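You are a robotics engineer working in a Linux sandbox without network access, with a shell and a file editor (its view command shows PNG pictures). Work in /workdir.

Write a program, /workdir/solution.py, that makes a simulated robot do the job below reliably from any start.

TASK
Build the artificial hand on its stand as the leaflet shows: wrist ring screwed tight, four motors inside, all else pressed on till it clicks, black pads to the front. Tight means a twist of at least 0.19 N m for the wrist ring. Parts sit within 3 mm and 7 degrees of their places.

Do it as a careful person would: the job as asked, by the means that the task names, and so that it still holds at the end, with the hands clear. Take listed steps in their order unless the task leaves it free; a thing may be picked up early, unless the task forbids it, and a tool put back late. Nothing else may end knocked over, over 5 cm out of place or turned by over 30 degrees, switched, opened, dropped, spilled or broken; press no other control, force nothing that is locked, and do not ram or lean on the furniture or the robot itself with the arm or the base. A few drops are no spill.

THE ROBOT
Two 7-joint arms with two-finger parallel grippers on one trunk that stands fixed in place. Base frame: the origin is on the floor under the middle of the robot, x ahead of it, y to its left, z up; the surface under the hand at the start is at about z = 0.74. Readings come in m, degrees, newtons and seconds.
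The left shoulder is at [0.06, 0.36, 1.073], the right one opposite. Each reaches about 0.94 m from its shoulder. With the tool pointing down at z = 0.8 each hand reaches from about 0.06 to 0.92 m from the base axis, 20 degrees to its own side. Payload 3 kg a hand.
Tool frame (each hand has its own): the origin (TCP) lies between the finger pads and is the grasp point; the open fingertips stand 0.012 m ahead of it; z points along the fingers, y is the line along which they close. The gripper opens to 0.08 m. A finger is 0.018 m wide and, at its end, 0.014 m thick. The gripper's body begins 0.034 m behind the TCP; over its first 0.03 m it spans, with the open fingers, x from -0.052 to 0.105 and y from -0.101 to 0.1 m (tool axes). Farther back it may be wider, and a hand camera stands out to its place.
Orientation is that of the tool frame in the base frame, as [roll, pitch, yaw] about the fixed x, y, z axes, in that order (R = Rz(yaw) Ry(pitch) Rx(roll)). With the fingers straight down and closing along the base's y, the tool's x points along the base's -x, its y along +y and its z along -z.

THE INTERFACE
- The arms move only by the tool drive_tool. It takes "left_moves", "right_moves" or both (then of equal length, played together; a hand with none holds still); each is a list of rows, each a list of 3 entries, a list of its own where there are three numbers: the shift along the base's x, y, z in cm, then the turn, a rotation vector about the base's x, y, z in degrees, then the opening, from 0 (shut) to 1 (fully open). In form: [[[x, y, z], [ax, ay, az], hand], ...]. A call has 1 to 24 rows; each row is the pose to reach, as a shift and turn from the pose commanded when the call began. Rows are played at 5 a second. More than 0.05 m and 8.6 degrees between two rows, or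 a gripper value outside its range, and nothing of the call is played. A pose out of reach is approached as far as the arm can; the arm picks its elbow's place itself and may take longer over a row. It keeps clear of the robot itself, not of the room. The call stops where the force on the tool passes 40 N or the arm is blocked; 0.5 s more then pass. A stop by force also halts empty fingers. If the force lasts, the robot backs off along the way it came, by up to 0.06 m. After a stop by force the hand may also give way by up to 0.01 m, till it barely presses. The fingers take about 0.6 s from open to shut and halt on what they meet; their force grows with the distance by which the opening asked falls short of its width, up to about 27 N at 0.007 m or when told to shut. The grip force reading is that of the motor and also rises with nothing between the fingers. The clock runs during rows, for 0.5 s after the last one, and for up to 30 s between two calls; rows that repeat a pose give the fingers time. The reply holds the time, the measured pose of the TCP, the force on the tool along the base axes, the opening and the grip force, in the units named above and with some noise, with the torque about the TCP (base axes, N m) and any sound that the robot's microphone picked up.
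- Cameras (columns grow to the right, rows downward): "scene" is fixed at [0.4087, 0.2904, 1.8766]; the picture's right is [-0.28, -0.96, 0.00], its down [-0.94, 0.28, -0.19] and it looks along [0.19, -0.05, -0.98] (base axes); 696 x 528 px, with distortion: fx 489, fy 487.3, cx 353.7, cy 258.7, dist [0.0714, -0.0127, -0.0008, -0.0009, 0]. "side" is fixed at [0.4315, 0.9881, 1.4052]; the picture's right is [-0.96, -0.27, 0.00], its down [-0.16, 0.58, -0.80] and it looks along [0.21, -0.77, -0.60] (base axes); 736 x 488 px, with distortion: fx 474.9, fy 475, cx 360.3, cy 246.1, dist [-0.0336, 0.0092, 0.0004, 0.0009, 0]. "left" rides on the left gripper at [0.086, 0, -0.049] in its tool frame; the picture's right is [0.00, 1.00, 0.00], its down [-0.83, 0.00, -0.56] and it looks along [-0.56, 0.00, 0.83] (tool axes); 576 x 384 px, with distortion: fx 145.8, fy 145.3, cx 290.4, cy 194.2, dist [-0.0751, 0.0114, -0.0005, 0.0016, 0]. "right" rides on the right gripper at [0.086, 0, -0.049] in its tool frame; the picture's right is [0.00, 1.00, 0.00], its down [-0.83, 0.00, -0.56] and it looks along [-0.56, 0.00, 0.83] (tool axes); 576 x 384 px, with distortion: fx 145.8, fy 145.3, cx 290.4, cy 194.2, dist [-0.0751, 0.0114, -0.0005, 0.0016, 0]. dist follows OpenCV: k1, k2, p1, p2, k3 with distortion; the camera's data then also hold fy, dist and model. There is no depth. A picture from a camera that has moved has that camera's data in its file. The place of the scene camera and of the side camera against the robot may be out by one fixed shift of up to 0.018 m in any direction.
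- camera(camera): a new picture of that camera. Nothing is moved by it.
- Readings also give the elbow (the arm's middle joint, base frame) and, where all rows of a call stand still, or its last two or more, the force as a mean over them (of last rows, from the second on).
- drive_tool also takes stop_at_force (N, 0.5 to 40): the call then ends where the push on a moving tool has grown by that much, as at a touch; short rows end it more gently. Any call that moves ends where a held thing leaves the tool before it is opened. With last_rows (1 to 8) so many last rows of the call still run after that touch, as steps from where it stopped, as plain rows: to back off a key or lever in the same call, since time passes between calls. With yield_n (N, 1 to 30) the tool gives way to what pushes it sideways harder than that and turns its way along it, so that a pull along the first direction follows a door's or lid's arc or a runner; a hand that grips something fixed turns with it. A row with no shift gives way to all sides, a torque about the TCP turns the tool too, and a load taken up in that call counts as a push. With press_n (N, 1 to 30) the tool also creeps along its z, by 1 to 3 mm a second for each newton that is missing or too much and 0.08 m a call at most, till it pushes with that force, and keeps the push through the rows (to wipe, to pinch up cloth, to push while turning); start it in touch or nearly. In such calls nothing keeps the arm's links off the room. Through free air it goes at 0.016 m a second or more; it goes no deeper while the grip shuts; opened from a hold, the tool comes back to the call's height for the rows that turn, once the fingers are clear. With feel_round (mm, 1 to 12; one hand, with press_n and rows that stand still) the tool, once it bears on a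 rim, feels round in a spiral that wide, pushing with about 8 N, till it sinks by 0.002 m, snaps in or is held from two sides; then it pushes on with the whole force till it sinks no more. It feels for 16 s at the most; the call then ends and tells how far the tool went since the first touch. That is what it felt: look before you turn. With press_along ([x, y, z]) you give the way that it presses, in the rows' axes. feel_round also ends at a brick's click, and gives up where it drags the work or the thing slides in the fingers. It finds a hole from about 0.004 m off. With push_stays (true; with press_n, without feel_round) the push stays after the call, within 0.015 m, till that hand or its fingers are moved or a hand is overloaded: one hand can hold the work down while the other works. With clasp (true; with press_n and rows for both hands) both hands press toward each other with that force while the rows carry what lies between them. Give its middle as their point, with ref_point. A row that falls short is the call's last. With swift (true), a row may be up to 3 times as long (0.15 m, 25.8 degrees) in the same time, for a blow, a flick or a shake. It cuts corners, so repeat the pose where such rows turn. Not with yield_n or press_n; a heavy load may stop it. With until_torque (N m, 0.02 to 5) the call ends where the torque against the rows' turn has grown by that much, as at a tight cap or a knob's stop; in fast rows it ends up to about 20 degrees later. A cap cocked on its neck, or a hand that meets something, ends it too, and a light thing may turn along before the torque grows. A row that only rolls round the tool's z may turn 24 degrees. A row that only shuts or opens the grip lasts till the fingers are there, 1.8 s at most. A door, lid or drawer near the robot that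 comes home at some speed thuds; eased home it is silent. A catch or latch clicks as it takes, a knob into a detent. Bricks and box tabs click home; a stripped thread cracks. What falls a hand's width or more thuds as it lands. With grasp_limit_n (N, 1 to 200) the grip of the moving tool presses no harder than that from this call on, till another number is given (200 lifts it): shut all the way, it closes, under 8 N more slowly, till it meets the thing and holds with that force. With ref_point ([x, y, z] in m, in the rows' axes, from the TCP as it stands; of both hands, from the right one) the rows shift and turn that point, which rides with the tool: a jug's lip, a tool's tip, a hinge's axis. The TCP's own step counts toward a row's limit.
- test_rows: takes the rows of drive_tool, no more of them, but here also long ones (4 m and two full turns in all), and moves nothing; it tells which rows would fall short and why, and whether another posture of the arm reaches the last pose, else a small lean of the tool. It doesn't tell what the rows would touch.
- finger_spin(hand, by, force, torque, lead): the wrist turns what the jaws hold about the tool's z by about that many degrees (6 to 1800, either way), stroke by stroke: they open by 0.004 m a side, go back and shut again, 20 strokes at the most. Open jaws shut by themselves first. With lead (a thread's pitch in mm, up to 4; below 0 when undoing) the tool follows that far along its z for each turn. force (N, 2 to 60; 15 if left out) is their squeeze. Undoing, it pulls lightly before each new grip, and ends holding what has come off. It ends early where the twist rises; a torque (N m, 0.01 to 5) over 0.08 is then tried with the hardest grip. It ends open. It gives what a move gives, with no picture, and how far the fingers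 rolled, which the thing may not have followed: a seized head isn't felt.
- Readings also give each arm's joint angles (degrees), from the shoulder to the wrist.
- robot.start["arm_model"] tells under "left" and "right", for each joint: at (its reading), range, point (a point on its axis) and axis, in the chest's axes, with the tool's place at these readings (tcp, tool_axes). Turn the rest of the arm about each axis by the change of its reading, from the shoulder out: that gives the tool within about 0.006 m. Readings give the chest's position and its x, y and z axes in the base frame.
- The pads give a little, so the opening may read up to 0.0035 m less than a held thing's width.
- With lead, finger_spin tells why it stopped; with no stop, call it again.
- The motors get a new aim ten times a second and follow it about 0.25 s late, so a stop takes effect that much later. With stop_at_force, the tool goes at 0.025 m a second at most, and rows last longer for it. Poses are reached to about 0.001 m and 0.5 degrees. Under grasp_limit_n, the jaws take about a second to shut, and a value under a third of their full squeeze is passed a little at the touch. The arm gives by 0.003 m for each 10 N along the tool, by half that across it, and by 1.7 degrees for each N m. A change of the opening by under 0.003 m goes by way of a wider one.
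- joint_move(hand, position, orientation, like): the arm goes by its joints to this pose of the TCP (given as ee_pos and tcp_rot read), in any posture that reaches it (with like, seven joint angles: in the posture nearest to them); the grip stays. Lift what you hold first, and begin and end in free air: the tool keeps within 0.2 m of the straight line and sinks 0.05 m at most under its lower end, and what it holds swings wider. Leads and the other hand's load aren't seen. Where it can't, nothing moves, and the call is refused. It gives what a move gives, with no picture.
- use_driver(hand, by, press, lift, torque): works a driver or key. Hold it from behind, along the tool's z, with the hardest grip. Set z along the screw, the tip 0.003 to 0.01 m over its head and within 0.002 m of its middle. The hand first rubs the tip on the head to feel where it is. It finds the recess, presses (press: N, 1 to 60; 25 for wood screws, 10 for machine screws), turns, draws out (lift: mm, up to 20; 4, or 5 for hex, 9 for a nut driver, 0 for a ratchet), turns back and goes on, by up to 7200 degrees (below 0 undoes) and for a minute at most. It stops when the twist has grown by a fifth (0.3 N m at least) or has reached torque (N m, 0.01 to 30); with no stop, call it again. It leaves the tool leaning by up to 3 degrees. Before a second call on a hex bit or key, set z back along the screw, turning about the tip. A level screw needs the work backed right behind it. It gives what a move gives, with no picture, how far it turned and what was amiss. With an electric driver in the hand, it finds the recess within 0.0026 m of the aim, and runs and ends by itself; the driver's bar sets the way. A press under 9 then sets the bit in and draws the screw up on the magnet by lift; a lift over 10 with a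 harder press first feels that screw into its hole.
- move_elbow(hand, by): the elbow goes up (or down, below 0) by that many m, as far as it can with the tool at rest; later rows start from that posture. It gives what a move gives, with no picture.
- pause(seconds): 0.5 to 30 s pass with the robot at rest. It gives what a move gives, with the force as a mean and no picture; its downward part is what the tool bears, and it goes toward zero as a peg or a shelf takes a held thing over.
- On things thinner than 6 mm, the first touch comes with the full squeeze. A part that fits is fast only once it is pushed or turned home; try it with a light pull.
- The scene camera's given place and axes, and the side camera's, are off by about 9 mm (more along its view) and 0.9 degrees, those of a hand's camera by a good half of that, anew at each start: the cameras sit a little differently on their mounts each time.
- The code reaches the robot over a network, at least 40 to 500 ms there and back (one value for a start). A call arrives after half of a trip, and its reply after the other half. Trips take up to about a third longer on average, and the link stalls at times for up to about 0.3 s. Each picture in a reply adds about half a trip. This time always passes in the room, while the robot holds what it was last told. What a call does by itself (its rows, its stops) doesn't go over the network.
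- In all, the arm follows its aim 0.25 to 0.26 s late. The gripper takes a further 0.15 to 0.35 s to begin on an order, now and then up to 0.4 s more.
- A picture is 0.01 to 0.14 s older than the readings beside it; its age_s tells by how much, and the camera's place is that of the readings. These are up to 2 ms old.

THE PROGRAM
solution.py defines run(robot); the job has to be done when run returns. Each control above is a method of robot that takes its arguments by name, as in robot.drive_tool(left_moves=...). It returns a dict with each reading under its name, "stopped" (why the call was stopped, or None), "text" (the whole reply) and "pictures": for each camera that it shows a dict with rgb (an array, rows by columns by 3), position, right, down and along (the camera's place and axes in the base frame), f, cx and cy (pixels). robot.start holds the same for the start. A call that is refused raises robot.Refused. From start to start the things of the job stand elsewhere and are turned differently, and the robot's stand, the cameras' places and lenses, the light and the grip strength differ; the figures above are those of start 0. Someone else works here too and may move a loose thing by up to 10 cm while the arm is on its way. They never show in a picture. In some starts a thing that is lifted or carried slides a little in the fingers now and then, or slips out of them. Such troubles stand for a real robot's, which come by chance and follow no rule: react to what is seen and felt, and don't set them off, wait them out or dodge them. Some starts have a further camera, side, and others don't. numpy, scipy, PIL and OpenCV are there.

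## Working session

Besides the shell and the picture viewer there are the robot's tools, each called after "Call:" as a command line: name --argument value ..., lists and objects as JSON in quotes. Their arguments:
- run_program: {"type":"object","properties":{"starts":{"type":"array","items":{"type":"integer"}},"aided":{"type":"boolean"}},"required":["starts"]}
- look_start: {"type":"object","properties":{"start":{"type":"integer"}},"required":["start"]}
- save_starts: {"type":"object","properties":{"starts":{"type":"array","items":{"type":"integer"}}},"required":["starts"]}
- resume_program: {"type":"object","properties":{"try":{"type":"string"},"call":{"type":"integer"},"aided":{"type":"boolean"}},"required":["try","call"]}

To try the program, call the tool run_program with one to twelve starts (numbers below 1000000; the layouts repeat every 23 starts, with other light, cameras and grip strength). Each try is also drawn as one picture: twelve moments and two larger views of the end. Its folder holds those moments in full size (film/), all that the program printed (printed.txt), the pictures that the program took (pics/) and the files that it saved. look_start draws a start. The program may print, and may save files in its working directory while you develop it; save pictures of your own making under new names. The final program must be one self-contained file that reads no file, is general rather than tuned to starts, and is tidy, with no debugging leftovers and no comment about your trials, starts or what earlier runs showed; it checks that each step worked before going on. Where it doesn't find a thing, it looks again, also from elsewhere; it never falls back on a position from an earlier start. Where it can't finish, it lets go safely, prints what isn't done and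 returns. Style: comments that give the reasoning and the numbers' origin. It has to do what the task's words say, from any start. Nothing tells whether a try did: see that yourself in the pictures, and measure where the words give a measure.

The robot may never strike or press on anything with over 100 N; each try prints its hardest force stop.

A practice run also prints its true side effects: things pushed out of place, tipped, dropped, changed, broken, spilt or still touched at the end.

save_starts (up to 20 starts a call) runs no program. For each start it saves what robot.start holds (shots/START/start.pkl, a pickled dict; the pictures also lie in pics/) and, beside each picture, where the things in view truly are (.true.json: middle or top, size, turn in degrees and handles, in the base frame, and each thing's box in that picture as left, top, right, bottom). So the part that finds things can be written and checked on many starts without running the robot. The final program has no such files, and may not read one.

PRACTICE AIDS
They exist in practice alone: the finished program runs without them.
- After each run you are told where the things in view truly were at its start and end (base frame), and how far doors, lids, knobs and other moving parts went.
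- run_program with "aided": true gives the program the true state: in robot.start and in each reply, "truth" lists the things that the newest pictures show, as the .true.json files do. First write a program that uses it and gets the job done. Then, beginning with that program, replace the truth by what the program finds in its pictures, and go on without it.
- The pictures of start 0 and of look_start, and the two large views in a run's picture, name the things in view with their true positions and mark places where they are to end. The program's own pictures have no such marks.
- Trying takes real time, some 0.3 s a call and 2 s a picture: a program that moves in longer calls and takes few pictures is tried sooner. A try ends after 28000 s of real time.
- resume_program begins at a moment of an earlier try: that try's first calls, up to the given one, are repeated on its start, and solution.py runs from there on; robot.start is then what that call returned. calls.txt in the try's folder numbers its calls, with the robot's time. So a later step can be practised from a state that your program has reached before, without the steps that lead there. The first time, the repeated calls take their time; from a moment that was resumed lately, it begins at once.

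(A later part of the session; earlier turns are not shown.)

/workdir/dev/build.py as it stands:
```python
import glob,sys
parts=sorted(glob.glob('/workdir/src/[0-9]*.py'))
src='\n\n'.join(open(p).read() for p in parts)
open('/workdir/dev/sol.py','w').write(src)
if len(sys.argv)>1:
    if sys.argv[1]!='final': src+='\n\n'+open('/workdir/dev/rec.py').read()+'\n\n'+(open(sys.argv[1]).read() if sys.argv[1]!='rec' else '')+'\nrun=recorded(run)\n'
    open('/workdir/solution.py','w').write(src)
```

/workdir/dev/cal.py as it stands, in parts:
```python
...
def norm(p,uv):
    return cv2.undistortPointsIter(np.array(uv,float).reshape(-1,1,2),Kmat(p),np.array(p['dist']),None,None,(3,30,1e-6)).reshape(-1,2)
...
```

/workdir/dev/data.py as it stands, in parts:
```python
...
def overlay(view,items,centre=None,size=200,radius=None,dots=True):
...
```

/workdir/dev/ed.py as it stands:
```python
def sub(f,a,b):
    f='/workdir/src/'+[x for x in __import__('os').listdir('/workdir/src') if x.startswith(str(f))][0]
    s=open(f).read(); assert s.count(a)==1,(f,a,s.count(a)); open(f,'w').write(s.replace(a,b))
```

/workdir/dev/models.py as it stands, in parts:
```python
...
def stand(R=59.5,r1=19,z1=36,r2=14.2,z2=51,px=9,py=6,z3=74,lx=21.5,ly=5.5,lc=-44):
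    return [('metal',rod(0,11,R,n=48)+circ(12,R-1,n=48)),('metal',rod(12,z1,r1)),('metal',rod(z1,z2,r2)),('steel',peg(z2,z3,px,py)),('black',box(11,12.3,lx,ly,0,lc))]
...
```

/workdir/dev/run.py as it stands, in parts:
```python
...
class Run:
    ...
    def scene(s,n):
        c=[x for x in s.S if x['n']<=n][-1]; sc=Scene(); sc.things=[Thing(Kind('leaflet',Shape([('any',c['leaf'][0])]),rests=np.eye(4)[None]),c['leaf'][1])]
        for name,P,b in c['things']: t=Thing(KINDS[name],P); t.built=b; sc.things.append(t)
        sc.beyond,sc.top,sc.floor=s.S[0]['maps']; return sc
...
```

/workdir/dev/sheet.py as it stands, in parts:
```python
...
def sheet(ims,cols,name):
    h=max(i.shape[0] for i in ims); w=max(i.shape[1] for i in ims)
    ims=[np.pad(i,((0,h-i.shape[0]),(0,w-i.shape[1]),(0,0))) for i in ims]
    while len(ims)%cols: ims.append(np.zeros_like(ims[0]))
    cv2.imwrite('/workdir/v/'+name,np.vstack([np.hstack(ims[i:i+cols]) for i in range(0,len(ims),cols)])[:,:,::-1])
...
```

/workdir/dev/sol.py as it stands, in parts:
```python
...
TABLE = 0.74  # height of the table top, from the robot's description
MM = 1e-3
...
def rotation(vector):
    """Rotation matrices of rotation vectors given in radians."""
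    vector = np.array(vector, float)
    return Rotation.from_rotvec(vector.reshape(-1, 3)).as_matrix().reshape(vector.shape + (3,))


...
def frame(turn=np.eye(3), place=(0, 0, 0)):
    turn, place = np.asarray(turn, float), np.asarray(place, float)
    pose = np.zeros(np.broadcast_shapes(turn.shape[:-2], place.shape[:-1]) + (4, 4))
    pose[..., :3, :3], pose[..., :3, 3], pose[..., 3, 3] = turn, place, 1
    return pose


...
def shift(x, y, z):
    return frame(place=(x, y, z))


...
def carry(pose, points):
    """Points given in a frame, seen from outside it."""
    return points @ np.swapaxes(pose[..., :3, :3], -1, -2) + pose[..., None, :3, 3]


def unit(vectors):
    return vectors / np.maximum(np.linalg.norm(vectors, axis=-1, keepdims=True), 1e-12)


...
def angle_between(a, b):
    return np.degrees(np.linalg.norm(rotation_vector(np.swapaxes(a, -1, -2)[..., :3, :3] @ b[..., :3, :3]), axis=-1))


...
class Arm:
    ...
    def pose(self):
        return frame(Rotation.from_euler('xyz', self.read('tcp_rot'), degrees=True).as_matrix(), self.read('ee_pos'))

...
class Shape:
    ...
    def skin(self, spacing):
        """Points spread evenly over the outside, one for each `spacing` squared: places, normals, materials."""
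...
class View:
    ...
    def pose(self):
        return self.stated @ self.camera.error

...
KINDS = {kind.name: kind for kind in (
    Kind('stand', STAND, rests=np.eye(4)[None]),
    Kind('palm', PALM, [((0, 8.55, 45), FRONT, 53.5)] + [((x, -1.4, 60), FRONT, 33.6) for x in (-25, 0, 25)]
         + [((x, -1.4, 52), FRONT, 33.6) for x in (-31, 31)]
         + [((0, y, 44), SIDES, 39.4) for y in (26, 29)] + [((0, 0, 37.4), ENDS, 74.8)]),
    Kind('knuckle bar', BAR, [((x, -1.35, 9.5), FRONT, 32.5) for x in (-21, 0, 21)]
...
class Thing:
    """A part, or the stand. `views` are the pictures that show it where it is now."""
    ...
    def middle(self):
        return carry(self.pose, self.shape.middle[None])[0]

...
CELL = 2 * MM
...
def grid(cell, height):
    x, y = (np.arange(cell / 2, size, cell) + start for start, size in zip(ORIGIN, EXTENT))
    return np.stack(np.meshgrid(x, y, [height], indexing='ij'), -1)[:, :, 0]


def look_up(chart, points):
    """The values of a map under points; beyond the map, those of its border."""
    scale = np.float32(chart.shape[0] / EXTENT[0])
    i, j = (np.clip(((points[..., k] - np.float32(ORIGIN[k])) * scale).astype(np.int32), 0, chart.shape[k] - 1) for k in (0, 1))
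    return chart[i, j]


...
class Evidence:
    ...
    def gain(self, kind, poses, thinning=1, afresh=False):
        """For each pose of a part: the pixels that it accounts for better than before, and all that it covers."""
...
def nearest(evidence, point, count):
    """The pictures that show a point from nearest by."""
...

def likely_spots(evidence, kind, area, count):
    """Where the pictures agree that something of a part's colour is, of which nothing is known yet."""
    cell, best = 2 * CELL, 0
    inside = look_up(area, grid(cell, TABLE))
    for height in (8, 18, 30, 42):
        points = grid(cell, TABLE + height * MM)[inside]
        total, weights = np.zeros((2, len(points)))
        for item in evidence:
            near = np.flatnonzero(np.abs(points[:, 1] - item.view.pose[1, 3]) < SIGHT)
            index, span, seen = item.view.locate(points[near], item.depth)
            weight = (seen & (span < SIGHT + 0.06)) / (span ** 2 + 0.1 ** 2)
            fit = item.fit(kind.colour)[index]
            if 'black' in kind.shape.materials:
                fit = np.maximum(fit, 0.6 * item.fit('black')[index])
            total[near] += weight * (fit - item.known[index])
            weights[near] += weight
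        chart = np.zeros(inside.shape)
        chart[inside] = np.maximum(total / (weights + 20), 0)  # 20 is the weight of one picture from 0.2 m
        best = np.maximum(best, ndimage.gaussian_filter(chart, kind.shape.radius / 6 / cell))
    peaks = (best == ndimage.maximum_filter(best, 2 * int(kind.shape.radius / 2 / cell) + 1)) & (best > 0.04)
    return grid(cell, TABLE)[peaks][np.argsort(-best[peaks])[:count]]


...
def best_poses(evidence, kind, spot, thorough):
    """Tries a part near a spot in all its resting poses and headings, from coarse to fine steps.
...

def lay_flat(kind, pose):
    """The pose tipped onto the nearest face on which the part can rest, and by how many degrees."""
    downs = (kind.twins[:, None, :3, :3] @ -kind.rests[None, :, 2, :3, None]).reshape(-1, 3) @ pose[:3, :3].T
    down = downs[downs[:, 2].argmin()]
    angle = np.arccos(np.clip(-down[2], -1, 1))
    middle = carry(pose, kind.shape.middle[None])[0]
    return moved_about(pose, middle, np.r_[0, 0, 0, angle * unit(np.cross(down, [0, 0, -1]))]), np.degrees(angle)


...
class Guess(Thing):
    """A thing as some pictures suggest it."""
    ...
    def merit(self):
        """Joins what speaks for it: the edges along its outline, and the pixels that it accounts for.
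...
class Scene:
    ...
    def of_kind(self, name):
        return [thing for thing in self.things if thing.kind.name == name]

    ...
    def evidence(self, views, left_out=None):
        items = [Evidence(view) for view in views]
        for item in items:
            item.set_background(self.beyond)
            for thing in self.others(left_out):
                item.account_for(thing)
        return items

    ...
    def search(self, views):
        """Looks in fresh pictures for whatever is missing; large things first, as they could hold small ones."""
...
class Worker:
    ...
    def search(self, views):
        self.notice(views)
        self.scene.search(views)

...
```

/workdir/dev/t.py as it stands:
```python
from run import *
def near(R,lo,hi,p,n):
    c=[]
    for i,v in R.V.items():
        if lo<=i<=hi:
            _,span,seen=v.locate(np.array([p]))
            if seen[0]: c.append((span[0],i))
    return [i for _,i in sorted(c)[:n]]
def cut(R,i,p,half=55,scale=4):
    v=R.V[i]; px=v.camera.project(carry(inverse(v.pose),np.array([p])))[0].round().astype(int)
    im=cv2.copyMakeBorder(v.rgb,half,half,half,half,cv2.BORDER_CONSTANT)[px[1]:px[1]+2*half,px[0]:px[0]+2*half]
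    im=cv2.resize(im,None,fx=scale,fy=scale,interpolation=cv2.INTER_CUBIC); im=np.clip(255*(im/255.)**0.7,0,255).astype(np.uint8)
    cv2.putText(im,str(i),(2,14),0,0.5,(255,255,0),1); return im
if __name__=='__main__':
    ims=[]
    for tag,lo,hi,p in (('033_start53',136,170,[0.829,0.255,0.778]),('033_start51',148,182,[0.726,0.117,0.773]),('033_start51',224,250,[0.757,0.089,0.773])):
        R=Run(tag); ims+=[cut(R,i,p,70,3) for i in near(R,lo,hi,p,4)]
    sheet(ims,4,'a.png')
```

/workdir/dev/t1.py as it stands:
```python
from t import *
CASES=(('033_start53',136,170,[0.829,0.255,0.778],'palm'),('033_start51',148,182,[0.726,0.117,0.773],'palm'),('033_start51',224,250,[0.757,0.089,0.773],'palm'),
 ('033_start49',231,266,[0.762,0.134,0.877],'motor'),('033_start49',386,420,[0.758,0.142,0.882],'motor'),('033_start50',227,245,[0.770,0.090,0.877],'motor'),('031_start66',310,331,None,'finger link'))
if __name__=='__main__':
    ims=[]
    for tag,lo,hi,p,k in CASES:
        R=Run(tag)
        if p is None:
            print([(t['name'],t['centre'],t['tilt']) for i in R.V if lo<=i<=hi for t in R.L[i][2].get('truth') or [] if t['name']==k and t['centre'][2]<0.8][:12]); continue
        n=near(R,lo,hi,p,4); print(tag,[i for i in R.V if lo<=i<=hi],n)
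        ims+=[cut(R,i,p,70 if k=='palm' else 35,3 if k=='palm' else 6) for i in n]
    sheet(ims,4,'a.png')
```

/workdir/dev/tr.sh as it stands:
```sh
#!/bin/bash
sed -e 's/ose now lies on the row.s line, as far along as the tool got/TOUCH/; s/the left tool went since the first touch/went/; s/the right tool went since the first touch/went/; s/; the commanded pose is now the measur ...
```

```bash
cd /workdir/dev; cat ed.py; export OMP_NUM_THREADS=1; cat > e1.py <<'E'
from ed import sub
sub(50,'''def likely_spots(evidence, kind, area, count):
    """Where the pictures agree that something of a part's colour is, of which nothing is known yet."""
    cell, best = 2 * CELL, 0
    inside = look_up(area, grid(cell, TABLE))
    for height in (8, 18, 30, 42):
''','''def likely_spots(evidence, kind, area, count, heights=(8, 18, 30, 42)):
    """Where the pictures agree that something of a part's colour is, of which nothing is known yet."""
    cell, charts = 2 * CELL, []
    inside = look_up(area, grid(cell, TABLE))
    for height in heights:
''')
sub(50,'''        best = np.maximum(best, ndimage.gaussian_filter(chart, kind.shape.radius / 6 / cell))
    peaks = (best == ndimage.maximum_filter(best, 2 * int(kind.shape.radius / 2 / cell) + 1)) & (best > 0.04)
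    return grid(cell, TABLE)[peaks][np.argsort(-best[peaks])[:count]]
''','''        charts.append(ndimage.gaussian_filter(chart, kind.shape.radius / 6 / cell))
    best, spots = np.max(charts, 0), grid(cell, TABLE)
    spots[..., 2] += np.take(heights, np.argmax(charts, 0)) * MM
    peaks = (best == ndimage.maximum_filter(best, 2 * int(kind.shape.radius / 2 / cell) + 1)) & (best > 0.04)
    return spots[peaks][np.argsort(-best[peaks])[:count]]
''')
sub(50,'''def lay_flat(kind, pose):''','''def leaning_poses(evidence, kind, spot):
    """The same for a part that has fallen and may lie at any slant: many random poses, of which the best are improved."""
    def gains(turns, middles, thinning):
        poses = frame(turns, middles) @ shift(*-kind.shape.middle)
        poses[..., 2, 3] += np.maximum(TABLE - (poses[..., 2, :3] @ kind.shape.corners.T).min(-1) - poses[..., 2, 3], 0)
        values = sum(item.gain(kind, poses.reshape(-1, 4, 4), thinning)[0] for item in evidence)
        return poses, values.reshape(poses.shape[:-2])

    random, radius = np.random.default_rng(0), kind.shape.radius
    poses, values = gains(Rotation.random(12000, random_state=0).as_matrix(), spot + random.normal(0, radius / 3, (12000, 3)), 10)
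    poses = poses[np.argsort(-values)[:40]]
    for size, kept in zip(np.geomspace(0.3, 0.03, 10), (40, 30, 20, 12, 8, 6, 5, 4, 3, 3)):
        steps = random.normal(0, size, (2, kept, 60, 3)) * (np.arange(60) > 0)[:, None]
        poses, values = gains(rotation(steps[0]) @ poses[:kept, None, :3, :3],
                              carry(poses[:kept], kind.shape.middle[None]) + steps[1] * radius / 2, 4 if kept > 10 else 1)
        poses = poses[np.arange(kept), values.argmax(1)][np.argsort(-values.max(1))]
    return poses if values.max() > 0 else []


def lay_flat(kind, pose):''')
E
python e1.py; python build.py; cat > t2.py <<'E'
from t1 import *
for tag,lo,hi,p,k in CASES:
    R=Run(tag); sc=R.scene(lo); kind=KINDS[k]; p=p or [0.762,0.2,0.762]
    print(tag,[(t.middle.round(3),t.built) for t in sc.of_kind(k)])
E
python t2.py
```

```text
def sub(f,a,b):
    f='/workdir/src/'+[x for x in __import__('os').listdir('/workdir/src') if x.startswith(str(f))][0]
    s=open(f).read(); assert s.count(a)==1,(f,a,s.count(a)); open(f,'w').write(s.replace(a,b))
033_start53 [(array([0.714, 0.044, 0.767]), False)]
033_start51 [(array([0.696, 0.088, 0.777]), False)]
033_start51 [(array([0.726, 0.096, 0.779]), False)]
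033_start49 [(array([0.714, 0.387, 0.757]), False), (array([0.765, 0.482, 0.76 ]), False), (array([0.766, 0.575, 0.758]), False), (array([0.766, 0.528, 0.759]), False)]
033_start49 [(array([0.766, 0.575, 0.758]), False), (array([0.76 , 0.129, 0.866]), True), (array([0.647, 0.189, 0.746]), False), (array([0.671, 0.246, 0.746]), False)]
033_start50 [(array([0.76 , 0.316, 0.759]), False), (array([0.762, 0.362, 0.759]), False), (array([0.765, 0.408, 0.758]), False), (array([0.76 , 0.079, 0.866]), True)]
031_start66 [(array([0.706, 0.576, 0.765]), False), (array([0.549, 0.26 , 0.765]), False), (array([0.85 , 0.37 , 0.765]), False), (array([0.85 , 0.31 , 0.765]), False)]
```

```bash
cd /workdir/dev; export OMP_NUM_THREADS=1; cat > t2.py <<'E'
from t1 import *
import re
def setup(tag,lo,hi,p,k):
    R=Run(tag); sc=R.scene(lo); kind=KINDS[k]; p=np.array(p or [0.762,0.2,0.762])
    last=[l for l in open(R.path+'/trace.txt') if ('MOVE' in l or 'STAGE' in l) and int(l.split()[0])<=lo][-1]
    m=np.array(re.search(r'\[(.*?)\]',last).group(1).split(),float)
    sc.things.remove(min(sc.of_kind(k),key=lambda t:np.linalg.norm(t.middle-m)))
    return R,sc,kind,p
def show(g): return (g.middle.round(3).tolist(),round(np.degrees(np.arccos(g.pose[2,2].clip(-1,1)))),round(g.support,2),round(float(g.merit()),2))
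if __name__=='__main__':
  ims=[]
  for c in CASES:
    R,sc,kind,p=setup(*c); V=[v for i,v in R.V.items() if c[1]<=i<=c[2]]
    for sel in (V[:4],V):
        ev=sc.evidence(sel); t0=time.time(); stand,=sc.of_kind('stand')
        if p[2]>0.8: spots=likely_spots(ev,kind,np.linalg.norm((grid(CELL,TABLE)-stand.middle)[...,:2],axis=-1)<0.08,3,range(54,230,8))
        else: spots=likely_spots(ev,kind,~sc.beyond,3)
        print(c[0],len(sel),'true',p,'spots',spots.round(3).tolist(),round(time.time()-t0,1))
        for s in spots[:1]:
            t0=time.time(); near_=nearest(ev,s,7); G=[Guess(kind,P,near_,sc.things) for P in leaning_poses(near_,kind,s)] if near_ else []
            print('     lean',[show(g) for g in G],round(time.time()-t0,1))
            G2=[Guess(kind,P,near_,sc.things) for P in best_poses(near_,kind,s,False)] if near_ else []
            print('     rest',[show(g) for g in G2])
            if G and sel is V: g=max(G,key=Guess.merit); ims+=[overlay(v,[(kind.shape,g.pose)]) for v in (g.views*7)[:7]]
  sheet(ims,7,'a.png')
E
python t2.py
```

```text
033_start53 4 true [0.829 0.255 0.778] spots [[0.802, 0.274, 0.782], [0.714, 0.162, 0.758]] 0.1
     lean [([0.818, 0.268, 0.786], 180, np.float64(0.18), 0.0), ([0.819, 0.267, 0.782], 180, np.float64(0.15), 0.0), ([0.819, 0.267, 0.788], 180, np.float64(0.18), 0.0)] 0.9
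     rest [([0.815, 0.27, 0.789], 180, np.float64(0.21), 0.0), ([0.826, 0.259, 0.796], 89, np.float64(0.18), 0.0)]
033_start53 13 true [0.829 0.255 0.778] spots [[0.802, 0.274, 0.782], [0.714, 0.162, 0.758], [0.982, -0.058, 0.782]] 0.1
     lean [([0.83, 0.255, 0.778], 30, np.float64(0.46), 0.27), ([0.818, 0.265, 0.79], 180, np.float64(0.12), 0.0), ([0.82, 0.263, 0.792], 180, np.float64(0.16), 0.0)] 1.6
     rest [([0.833, 0.252, 0.777], 0, np.float64(0.19), 0.0), ([0.821, 0.263, 0.777], 180, np.float64(0.18), 0.0)]
033_start51 4 true [0.726 0.117 0.773] spots [[0.698, 0.122, 0.748], [0.814, 0.174, 0.758], [0.818, 0.122, 0.748]] 0.1
     lean [([0.727, 0.117, 0.773], 41, np.float64(0.61), 0.37), ([0.727, 0.117, 0.773], 41, np.float64(0.61), 0.37), ([0.727, 0.117, 0.773], 41, np.float64(0.62), 0.38)] 0.9
     rest [([0.727, 0.118, 0.768], 57, np.float64(0.35), 0.16)]
033_start51 13 true [0.726 0.117 0.773] spots [[0.726, 0.098, 0.77], [0.614, -0.25, 0.758], [0.534, 0.354, 0.782]] 0.1
     lean [([0.727, 0.118, 0.773], 41, np.float64(0.44), 0.0), ([0.728, 0.118, 0.772], 39, np.float64(0.38), 0.0), ([0.734, 0.109, 0.775], 90, np.float64(0.12), 0.0)] 1.6
     rest [([0.73, 0.118, 0.765], 57, np.float64(0.26), 0.0)]
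033_start51 4 true [0.757 0.089 0.773] spots [[0.75, 0.074, 0.77], [0.626, -0.03, 0.77], [0.986, 0.018, 0.782]] 0.0
     lean [([0.754, 0.092, 0.773], 42, np.float64(0.57), 0.31), ([0.752, 0.093, 0.772], 42, np.float64(0.46), 0.24), ([0.762, 0.105, 0.792], 117, np.float64(0.22), 0.0)] 0.9
     rest [([0.745, 0.098, 0.777], 180, np.float64(0.27), 0.0)]
033_start51 10 true [0.757 0.089 0.773] spots [[0.726, 0.094, 0.77], [0.594, -0.094, 0.748]] 0.1
     lean [([0.758, 0.088, 0.773], 42, np.float64(0.49), 0.23), ([0.758, 0.088, 0.773], 41, np.float64(0.48), 0.22), ([0.758, 0.089, 0.773], 40, np.float64(0.44), 0.21)] 1.6
     rest [([0.758, 0.092, 0.766], 57, np.float64(0.3), 0.11), ([0.758, 0.087, 0.774], 57, np.float64(0.3), 0.12)]
033_start49 4 true [0.762 0.134 0.877] spots [[0.762, 0.142, 0.874], [0.718, 0.102, 0.858], [0.734, 0.122, 0.866]] 0.1
     lean [([0.772, 0.147, 0.851], 90, np.float64(0.13), 0.0), ([0.762, 0.131, 0.866], 90, np.float64(0.25), 0.0), ([0.765, 0.154, 0.853], 90, np.float64(0.0), 0.0)] 0.3
     rest [([0.77, 0.155, 0.757], 90, np.float64(0.0), 0.0)]
033_start49 13 true [0.762 0.134 0.877] spots [] 0.1
033_start49 4 true [0.758 0.142 0.882] spots [[0.754, 0.134, 0.89], [0.734, 0.174, 0.89]] 0.1
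     lean [([0.752, 0.13, 0.859], 90, np.float64(0.0), 0.0), ([0.757, 0.142, 0.869], 139, np.float64(0.3), 0.1), ([0.743, 0.127, 0.876], 95, np.float64(0.21), 0.0)] 0.2
     rest [([0.762, 0.128, 0.757], 90, np.float64(0.37), 0.19), ([0.757, 0.129, 0.759], 180, np.float64(0.37), 0.11)]
033_start49 13 true [0.758 0.142 0.882] spots [] 0.1
033_start50 4 true [0.77  0.09  0.877] spots [[0.762, 0.038, 0.802], [0.81, 0.102, 0.85], [0.718, 0.07, 0.794]] 0.1
     lean [([0.757, 0.051, 0.79], 106, np.float64(0.27), 0.0), ([0.755, 0.053, 0.794], 90, np.float64(0.17), 0.0), ([0.75, 0.052, 0.794], 90, np.float64(0.15), 0.0)] 0.3
     rest [([0.753, 0.039, 0.758], 90, np.float64(0.31), 0.09), ([0.769, 0.041, 0.77], 0, np.float64(0.33), 0.13)]
033_start50 7 true [0.77  0.09  0.877] spots [[0.81, 0.102, 0.85], [0.782, 0.058, 0.818], [0.786, 0.07, 0.826]] 0.1
     lean [([0.816, 0.102, 0.828], 90, np.float64(0.15), 0.0), ([0.817, 0.092, 0.837], 68, np.float64(0.11), 0.0), ([0.801, 0.115, 0.84], 90, np.float64(0.21), 0.0)] 0.6
     rest [([0.821, 0.109, 0.746], 90, np.float64(0.19), 0.0)]
031_start66 4 true [0.762 0.2   0.762] spots [[0.762, 0.206, 0.77], [0.714, 0.158, 0.758], [0.522, 0.426, 0.782]] 0.0
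     lean [([0.758, 0.189, 0.778], 90, np.float64(0.18), 0.0), ([0.765, 0.204, 0.763], 108, np.float64(0.25), 0.0), ([0.767, 0.205, 0.762], 108, np.float64(0.23), 0.0)] 0.5
     rest [([0.764, 0.201, 0.761], 90, np.float64(0.53), 0.18)]
031_start66 7 true [0.762 0.2   0.762] spots [[0.714, 0.158, 0.758], [0.75, 0.21, 0.77], [0.594, -0.046, 0.748]] 0.1
     lean [([0.714, 0.163, 0.756], 90, np.float64(0.25), 0.0), ([0.718, 0.162, 0.755], 90, np.float64(0.25), 0.0), ([0.722, 0.157, 0.752], 90, np.float64(0.29), 0.0)] 0.9
     rest [([0.713, 0.168, 0.75], 90, np.float64(0.43), 0.12)]
```

View /workdir/v/a.png

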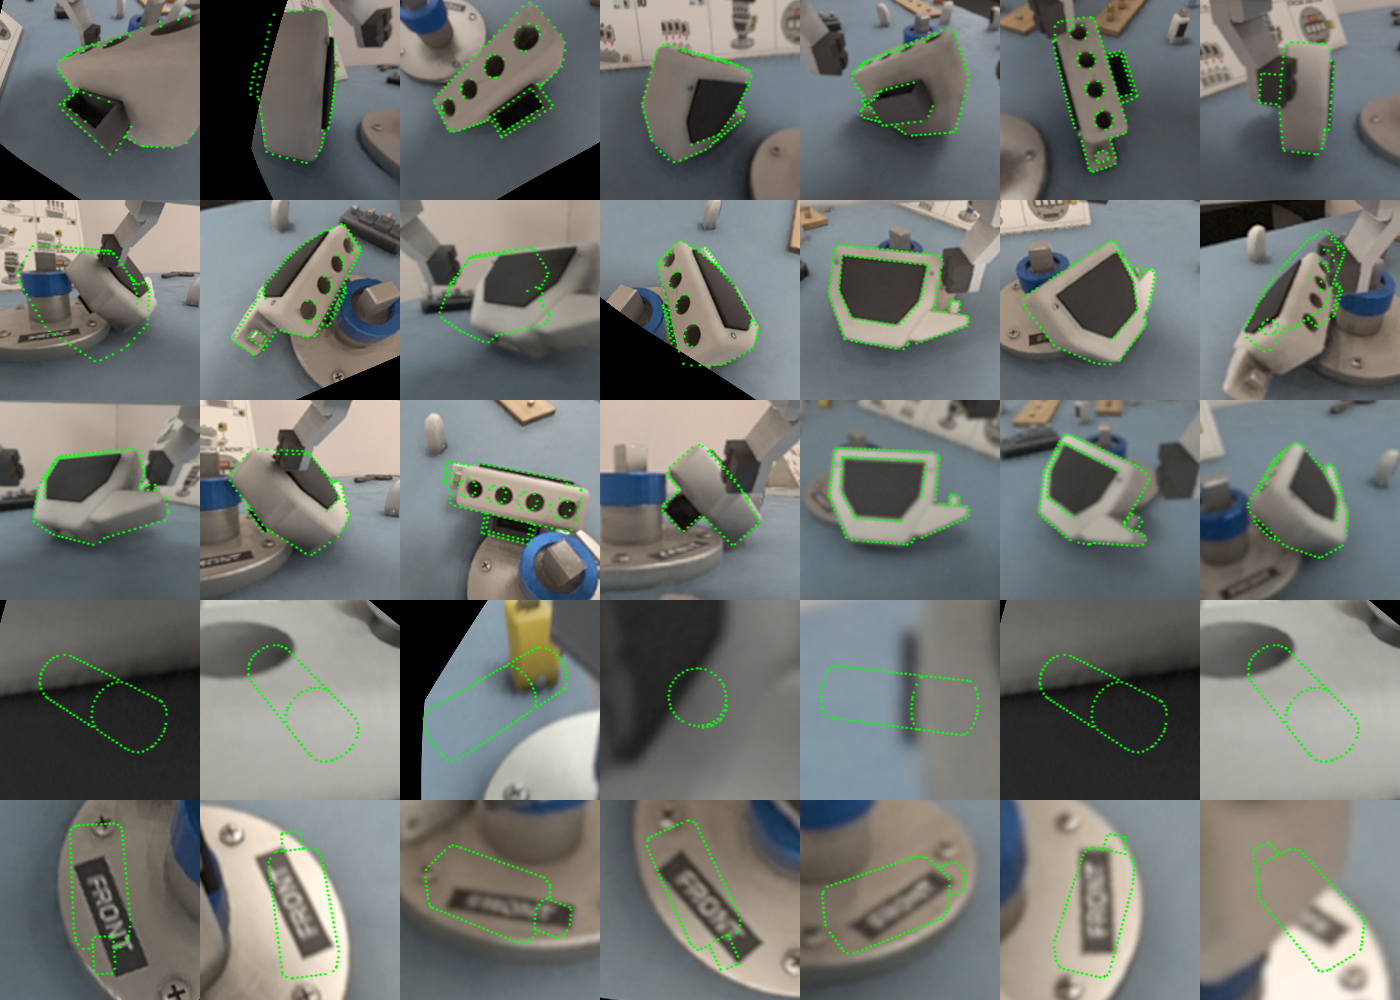

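```bash
cd /workdir/dev; ls -t | head -40; grep -l -i resum *.py; ls /workdir/runs/033_start49 | head; head -5 /workdir/runs/033_start49/calls.txt; ls /workdir/runs | awk -F_ '{print $1}' | uniq | tr '\n' ' '; ls /workdir/runs | grep -v start | head; du -sh /workdir/runs; df -h /workdir | tail -1
```

```text
t2.py
sol.py
e1.py
t1.py
t.py
k1.log
kB.log
kA.log
e.py
drops.py
rec.py
kin.py
slips.log
det2.log
det2.py
dropper.py
k2.log
turns.py
cache_old
k3.log
elbowtest.py
fail.pkl
cont.py
rows.py
k4.log
fails.txt
ed.py
mon.log
held.pkl
held.py
calls.py
det.log
bench.py
replay.py
slides.py
fit2.py
det.py
run.py
tr.sh
data.py
calls.txt
film
film.png
log.pkl
pics
printed.txt
solution.py
states.pkl
trace.txt
1 1.8 s drive_tool
2 4.9 s drive_tool
3 5.0 s camera
4 7.4 s drive_tool
5 7.5 s camera
017 018 019 020 021 022 023 024 025 026 027 028 029 030 031 032 033 3.9G	/workdir/runs
/dev/vda        252G  5.6G   76G   7% /
```

```bash
cd /workdir/dev; ./tr.sh 033_start49 | awk '$1>=222 && $1<=270'; ./tr.sh 033_start48 | grep -n -A22 "DROP wrist" | head -60
```

```text
 223 554.0 confirm moved [ 0.2 -0.3 0. 0. -0. -0.4] E [0.5 0.7 0. ] yaw -138.3 tilt 0.0/0
 225 556.9 {'sf': 4} pos [715. 384.9 776.4] F [0.6, 0.0, 0.0] w 23.9 
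 228 559.4 held moved [ 0.2 -0. -0. 0. -0. 0. ] E [-0.4 0. -0.5] yaw -78.4 tilt 0.1/1 | plan E [-0.5 -0.1 -0.5] yaw -78.4 tilt 0.1/1
 228 559.4 picked w 11.1
 230 564.7 DROP motor at [0.761 0.127 0.922] [([0.765, 0.482, 0.759], -90.0, 0)]
 230 564.7 !! travel the motor slipped out
 230 564.7 !! lower_onto the motor slipped out
 230 564.7 !! press_on the motor slipped out
 240 583.5 search found missing ['motor']
 251 613.2 . joint {'hand': 'left'} pos [ 579.8 519.7 1060.4] F [-0.8, 0.2, -0.2] w 79.8 
 251 613.2 parked left [ 40. 47. -15. 111. 49. -10. -18.] [-15. 12. 0. 102. -5. 85. -14.]
 254 620.5 search found missing ['motor']
 261 637.5 . joint {'hand': 'right'} pos [ 580.3 -519.4 1060.3] F [-0.9, 0.2, -0.1] w 80.1 
 261 637.5 parked right [42. 51. 1. 76. -2. 32. 4.] [-14. 12. -2. 102. -5. 85. -14.]
 266 648.1 search found missing ['motor']
 266 648.1 MOVE l motor [0.765 0.482 0.76 ] z0 pick -38/0 o12 put -60/0 o12 tcp[-0. -0. 36.] w12 c2.6 -> [0.76 0.129 0.849]
 268 653.9 confirm moved [-0.5 -0.1 0. -0. 0. 0.4] E [0.2 0.5 0.9] yaw -7.6 tilt 0.0/0
 270 656.7 {'sf': 4} pos [766.1 483.6 779.6] F [-0.2, -1.1, 0.9] w 24.0 
12: 67 167.9 DROP wrist ring at [0.76 0.16 0.843] [([0.76, 0.16, 0.792], 125.0, 0)]
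13- 67 167.9 !! travel the wrist ring slipped out
14- 67 167.9 !! lower_onto the wrist ring slipped out
15- 67 167.9 !! screw_on the wrist ring slipped out
16- 74 185.0 parked left [ 19. 30. -7. 113. 6. 37. 48.] [ -3. 12. -14. 102. -3. 85. -16.]
17- 77 192.1 search found missing
18- 77 192.1 search found [('wrist ring', [0.76, 0.16, 0.792], '')] missing
19- 77 192.1 MOVE l wrist ring [0.76 0.16 0.792] z0 pick -59/0 o12 put -60/0 o12 tcp[-0. -0. 16.] w44 c1.2 -> [0.76 0.16 0.776]
20- 79 202.2 parked right [ 23. 71. 37. 46. -3. 52. -66.] [-24. 11. 10. 103. -7. 85. -12.]
21- 81 206.6 confirm moved [ 0. -0.3 0. 0. -0. -0.2] E [-0.6 0.3 -0.1] yaw 85.8 tilt 0.0/0
22- 83 210.4 {'sf': 4} pos [759.9 162.4 798.7] F [1.1, 0.0, -0.2] w 56.1 
23- 85 213.9 {} pos [758.2 163.1 802.4] F [2.1, 0.4, -0.8] w 43.8 after the stop) 
24- 85 213.9 !! pick stopped in row 3 (left hand): the force on the tool passed its limit at 43 N (the readings are from after the stop)
25- 86 215.6 {} pos [757.5 164.2 806.5] F [4.5, -0.5, -1.9] w 43.8 after the stop) 
26- 86 215.6 !! travel stopped in row 3 (left hand): the force on the tool passed its limit at 40 N (the readings are from after the stop)
27- 86 215.6 !! set_down stopped in row 3 (left hand): the force on the tool passed its limit at 40 N (the readings are from after the stop)
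28- 86 215.6 !! put_aside stopped in row 3 (left hand): the force on the tool passed its limit at 40 N (the readings are from after the stop)
29- 87 217.4 {} pos [756.5 163.8 846. ] F [-0.2, 1.3, 1.1] w 0.1 ng left the tool 
30- 87 217.4 !! travel the wrist ring slipped out
31- 87 217.4 !! set_down the wrist ring slipped out
32- 87 217.4 !! put_aside the wrist ring slipped out
33- 96 236.1 search found missing
34- 96 236.1 search found [('wrist ring', [0.759, 0.16, 0.791], '')] missing
```

```bash
cd /workdir/dev; export OMP_NUM_THREADS=1; cat > t3.py <<'E'
from t2 import *
c=CASES[0]; R,sc,kind,p=setup(*c); V=[v for i,v in R.V.items() if c[1]<=i<=c[2]]
ev=sc.evidence(V); s=likely_spots(ev,kind,~sc.beyond,3)[0]; n=nearest(ev,s,7)
g=max([Guess(kind,P,n,sc.things) for P in leaning_poses(n,kind,s)],key=Guess.merit); T=g.pose; pickle.dump(T,open('T53.pkl','wb'))
ev=sc.evidence(V[:4]); s=likely_spots(ev,kind,~sc.beyond,3)[0]; n=nearest(ev,s,7); print(s,g.middle)
P=leaning_poses(n,kind,s)
for it in n: print(it.gain(kind,np.concatenate([T[None],P])).round())
print([round(np.degrees(np.arccos(r[2,2]))) for r in kind.rests], len(kind.skin[0]), kind.shape.radius)
sheet([overlay(it.view,[(kind.shape,Q)],size=300) for Q in (T,P[0]) for it in n],4,'a.png')
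E
python t3.py
```

```text
[0.802 0.274 0.782] [0.8296 0.2554 0.7777]
[[2342. 1204. 1220. 1055.]
 [4756. 4216. 3974. 4448.]]
[[1219.  711.  733.  757.]
 [3365. 3916. 3873. 3857.]]
[[1333.  833.  793.  770.]
 [2833. 2741. 2761. 2595.]]
[[ 922.  813.  715.  754.]
 [3132. 2838. 2853. 2799.]]
[0, 90, 57, 90, 139, 180, 90, 90, 62, 89, 122] 500 0.0688679578977045
```

View /workdir/v/a.png

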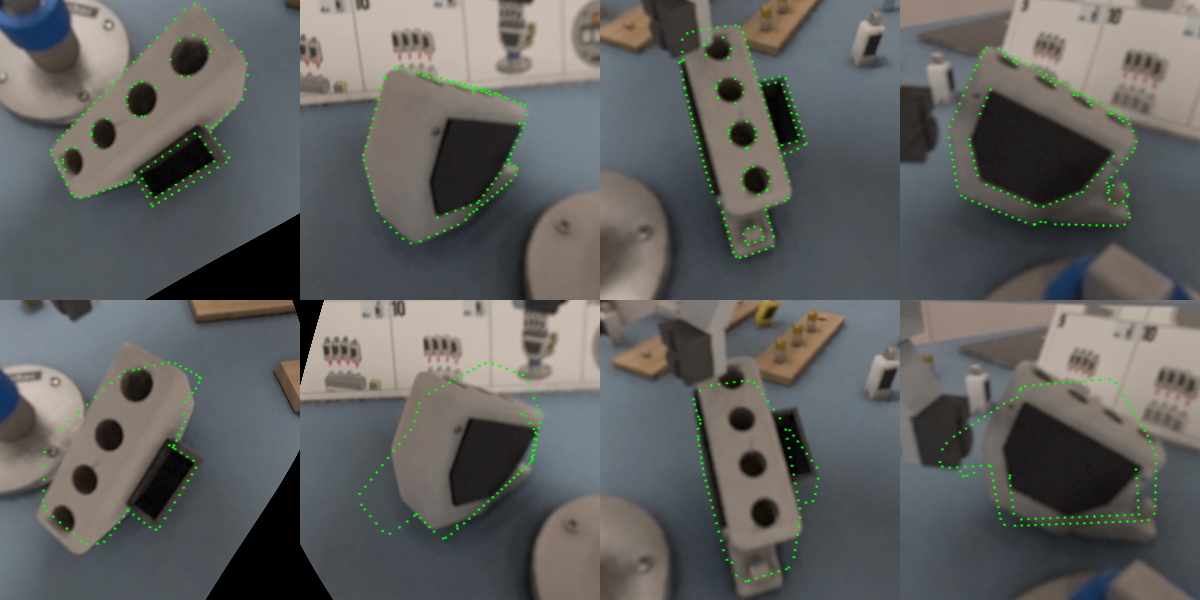

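```bash
cd /workdir/dev; export OMP_NUM_THREADS=1; cat > t3.py <<'E'
from t2 import *
def lean2(evidence, kind, spot, seed, N, th, keep, rounds):
    def gains(turns, middles, thinning):
        poses = frame(turns, middles) @ shift(*-kind.shape.middle)
        poses[..., 2, 3] += np.maximum(TABLE - (poses[..., 2, :3] @ kind.shape.corners.T).min(-1) - poses[..., 2, 3], 0)
        values = sum(item.gain(kind, poses.reshape(-1, 4, 4), thinning)[0] for item in evidence)
        return poses, values.reshape(poses.shape[:-2])
    random, radius, results = np.random.default_rng(seed), kind.shape.radius, []
    for spread in rounds:
        poses, values = gains(Rotation.random(N, random_state=random).as_matrix(), spot + random.normal(0, radius * spread, (N, 3)), th)
        poses = poses[np.argsort(-values)]
        for size, kept in zip(np.geomspace(0.25, 0.03, len(keep)), keep):
            steps = random.normal(0, size, (2, kept, 40, 3)) * (np.arange(40) > 0)[:, None]
            poses, values = gains(rotation(steps[0]) @ poses[:kept, None, :3, :3],
                                  carry(poses[:kept], kind.shape.middle[None]) + steps[1] * radius / 2, 4 if kept > 10 else 1)
            poses = poses[np.arange(kept), values.argmax(1)][np.argsort(-values.max(1))]
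        spot = Thing(kind, poses[0]).middle; results+=list(poses[:2])
    return results
data=[]
for c in CASES[:3]:
    R,sc,kind,p=setup(*c); V=[v for i,v in R.V.items() if c[1]<=i<=c[2]][:4]
    ev=sc.evidence(V); s=likely_spots(ev,kind,~sc.beyond,3)[0]; data.append((nearest(ev,s,7),kind,s,p))
# standing things seen in a first survey
R=Run('032_start43'); sc=R.scene(200); sc=R.scene(R.S[0]['n']); V=[v for i,v in R.V.items() if i<=R.S[0]['n']]
for k in ('knuckle bar','finger link','fingertip','thumb link','thumb tip','battery','motor'):
    t=sc.of_kind(k)[0]; ev=sc.evidence(V,t); n=nearest(ev,t.middle,5); data.append((n,t.kind,t.middle+np.array([.3,-.2,.1])*t.shape.radius,t.middle,t.pose))
for N,th,keep,rounds in ((12000,10,(40,30,20,12,8,6,5,4,3,3),(1/3,)),(6000,8,(60,40,25,15,10,6,4,3,2,2),(1/3,1/10)),(4000,5,(80,60,40,25,15,10,6,4,3,2),(1/3,1/10,1/15))):
    out=[];t0=time.time()
    for d in data:
        ok=0
        for seed in range(4):
            G=[Guess(d[1],P,d[0],[]) for P in lean2(*d[:3],seed,N,th,keep,rounds)]; g=max(G,key=Guess.merit)
            ok+=np.linalg.norm(g.middle-d[3])<0.005 and (len(d)<5 or angle_between(g.pose,d[4]@d[1].twins).min()<12)
        out.append(int(ok))
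    print(N,th,rounds,out,round((time.time()-t0)/40,1),flush=True)
E
python t3.py
```

```text
12000 10 (0.3333333333333333,) [3, 4, 2, 4, 4, 3, 4, 4, 2, 1] 0.5
6000 8 (0.3333333333333333, 0.1) [4, 4, 4, 4, 4, 4, 4, 4, 0, 0] 1.0
4000 5 (0.3333333333333333, 0.1, 0.06666666666666667) [4, 4, 4, 4, 4, 4, 4, 4, 0, 0] 1.7
```

```bash
cd /workdir/dev; export OMP_NUM_THREADS=1; grep -H "moved:" /workdir/runs/03[0-3]*/trace.txt | sed 's/.workdir.runs.//; s/.trace.txt//; s/array//g' | cut -c1-190 | head -60
```

```text
031_start62: 105  235.4    moved: [('palm', ([0.63 , 0.19 , 0.777]))]
031_start72: 206  509.6    moved: [('knuckle bar', ([0.634, 0.147, 0.758]))]
032_start44: 219  493.5    moved: [('thumb tip', ([ 0.754, -0.147,  0.758]))]
033_start49: 349  850.6    moved: [('motor', ([0.661, 0.263, 0.757]))]
033_start49:1049 2354.3    moved: [('fingertip', ([0.634, 0.025, 0.762]))]
033_start50: 301  730.1    moved: [('motor', ([0.63 , 0.13 , 0.757]))]
033_start50: 336  802.0    moved: [('motor', ([0.63 , 0.13 , 0.757]))]
033_start50: 447 1064.1    moved: [('fingertip', ([0.659, 0.255, 0.762]))]
033_start50: 757 1777.3    moved: [('thumb tip', ([0.607, 0.066, 0.758]))]
033_start51: 170  471.6    moved: [('battery', ([ 0.543, -0.293,  0.763])), ('finger link', ([0.714, 0.361, 0.765]))]
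033_start51: 239  669.8    moved: [('finger link', ([0.714, 0.362, 0.765]))]
033_start53: 277  809.2    moved: [('palm', ([0.767, 0.148, 0.835]))]
```

```bash
cd /workdir/dev; export OMP_NUM_THREADS=1; cat > t4.py <<'E'
from t import *
ims=[]
for tag,n,k,p in (('033_start49',1049,'fingertip',[0.634,0.025,0.762]),('033_start50',447,'fingertip',[0.659,0.255,0.762]),('033_start50',757,'thumb tip',[0.607,0.066,0.758]),('033_start51',170,'battery',[0.543,-0.293,0.763]),('033_start51',170,'finger link',[0.714,0.361,0.765]),('033_start51',239,'finger link',[0.714,0.361,0.765]),('032_start44',219,'thumb tip',[0.754,-0.147,0.758])):
    R=Run(tag); sc=R.scene(n-1); t=min(sc.of_kind(k),key=lambda t:np.linalg.norm(t.middle-p)); ids=[i for i in R.V if i<=n][-5:]
    for i,it in zip(ids,sc.evidence([R.V[i] for i in ids])):
        g,a=it.gain(t.kind,t.pose[None],afresh=True)[:,0]; d=it.view.pose[:3,3]-t.middle
        if g/(a+40)<-0.35: print(tag,n,k,t.middle.round(3),i,round(g/(a+40),2),'span',np.linalg.norm(d).round(2),'elev',np.degrees(np.arcsin(unit(d)[2])).round()); ims.append(overlay(it.view,[(t.shape,t.pose)],radius=0.06))
sheet(ims,6,'a.png')
E
python t4.py
```

```text
033_start49 1049 fingertip [0.634 0.025 0.762] 1043 -0.79 span 0.25 elev 32.0
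033_start49 1049 fingertip [0.634 0.025 0.762] 1045 -0.58 span 0.21 elev 40.0
033_start49 1049 fingertip [0.634 0.025 0.762] 1047 -0.55 span 0.15 elev 65.0
033_start49 1049 fingertip [0.634 0.025 0.762] 1049 -0.86 span 0.18 elev 48.0
033_start50 447 fingertip [0.659 0.255 0.762] 447 -0.36 span 0.1 elev 15.0
033_start50 757 thumb tip [0.607 0.066 0.758] 751 -0.64 span 0.16 elev 47.0
033_start50 757 thumb tip [0.607 0.066 0.758] 753 -0.44 span 0.19 elev 41.0
033_start50 757 thumb tip [0.607 0.066 0.758] 755 -0.84 span 0.17 elev 45.0
033_start50 757 thumb tip [0.607 0.066 0.758] 757 -0.72 span 0.14 elev 61.0
032_start44 219 thumb tip [ 0.754 -0.158  0.758] 219 -0.92 span 0.11 elev 31.0
```

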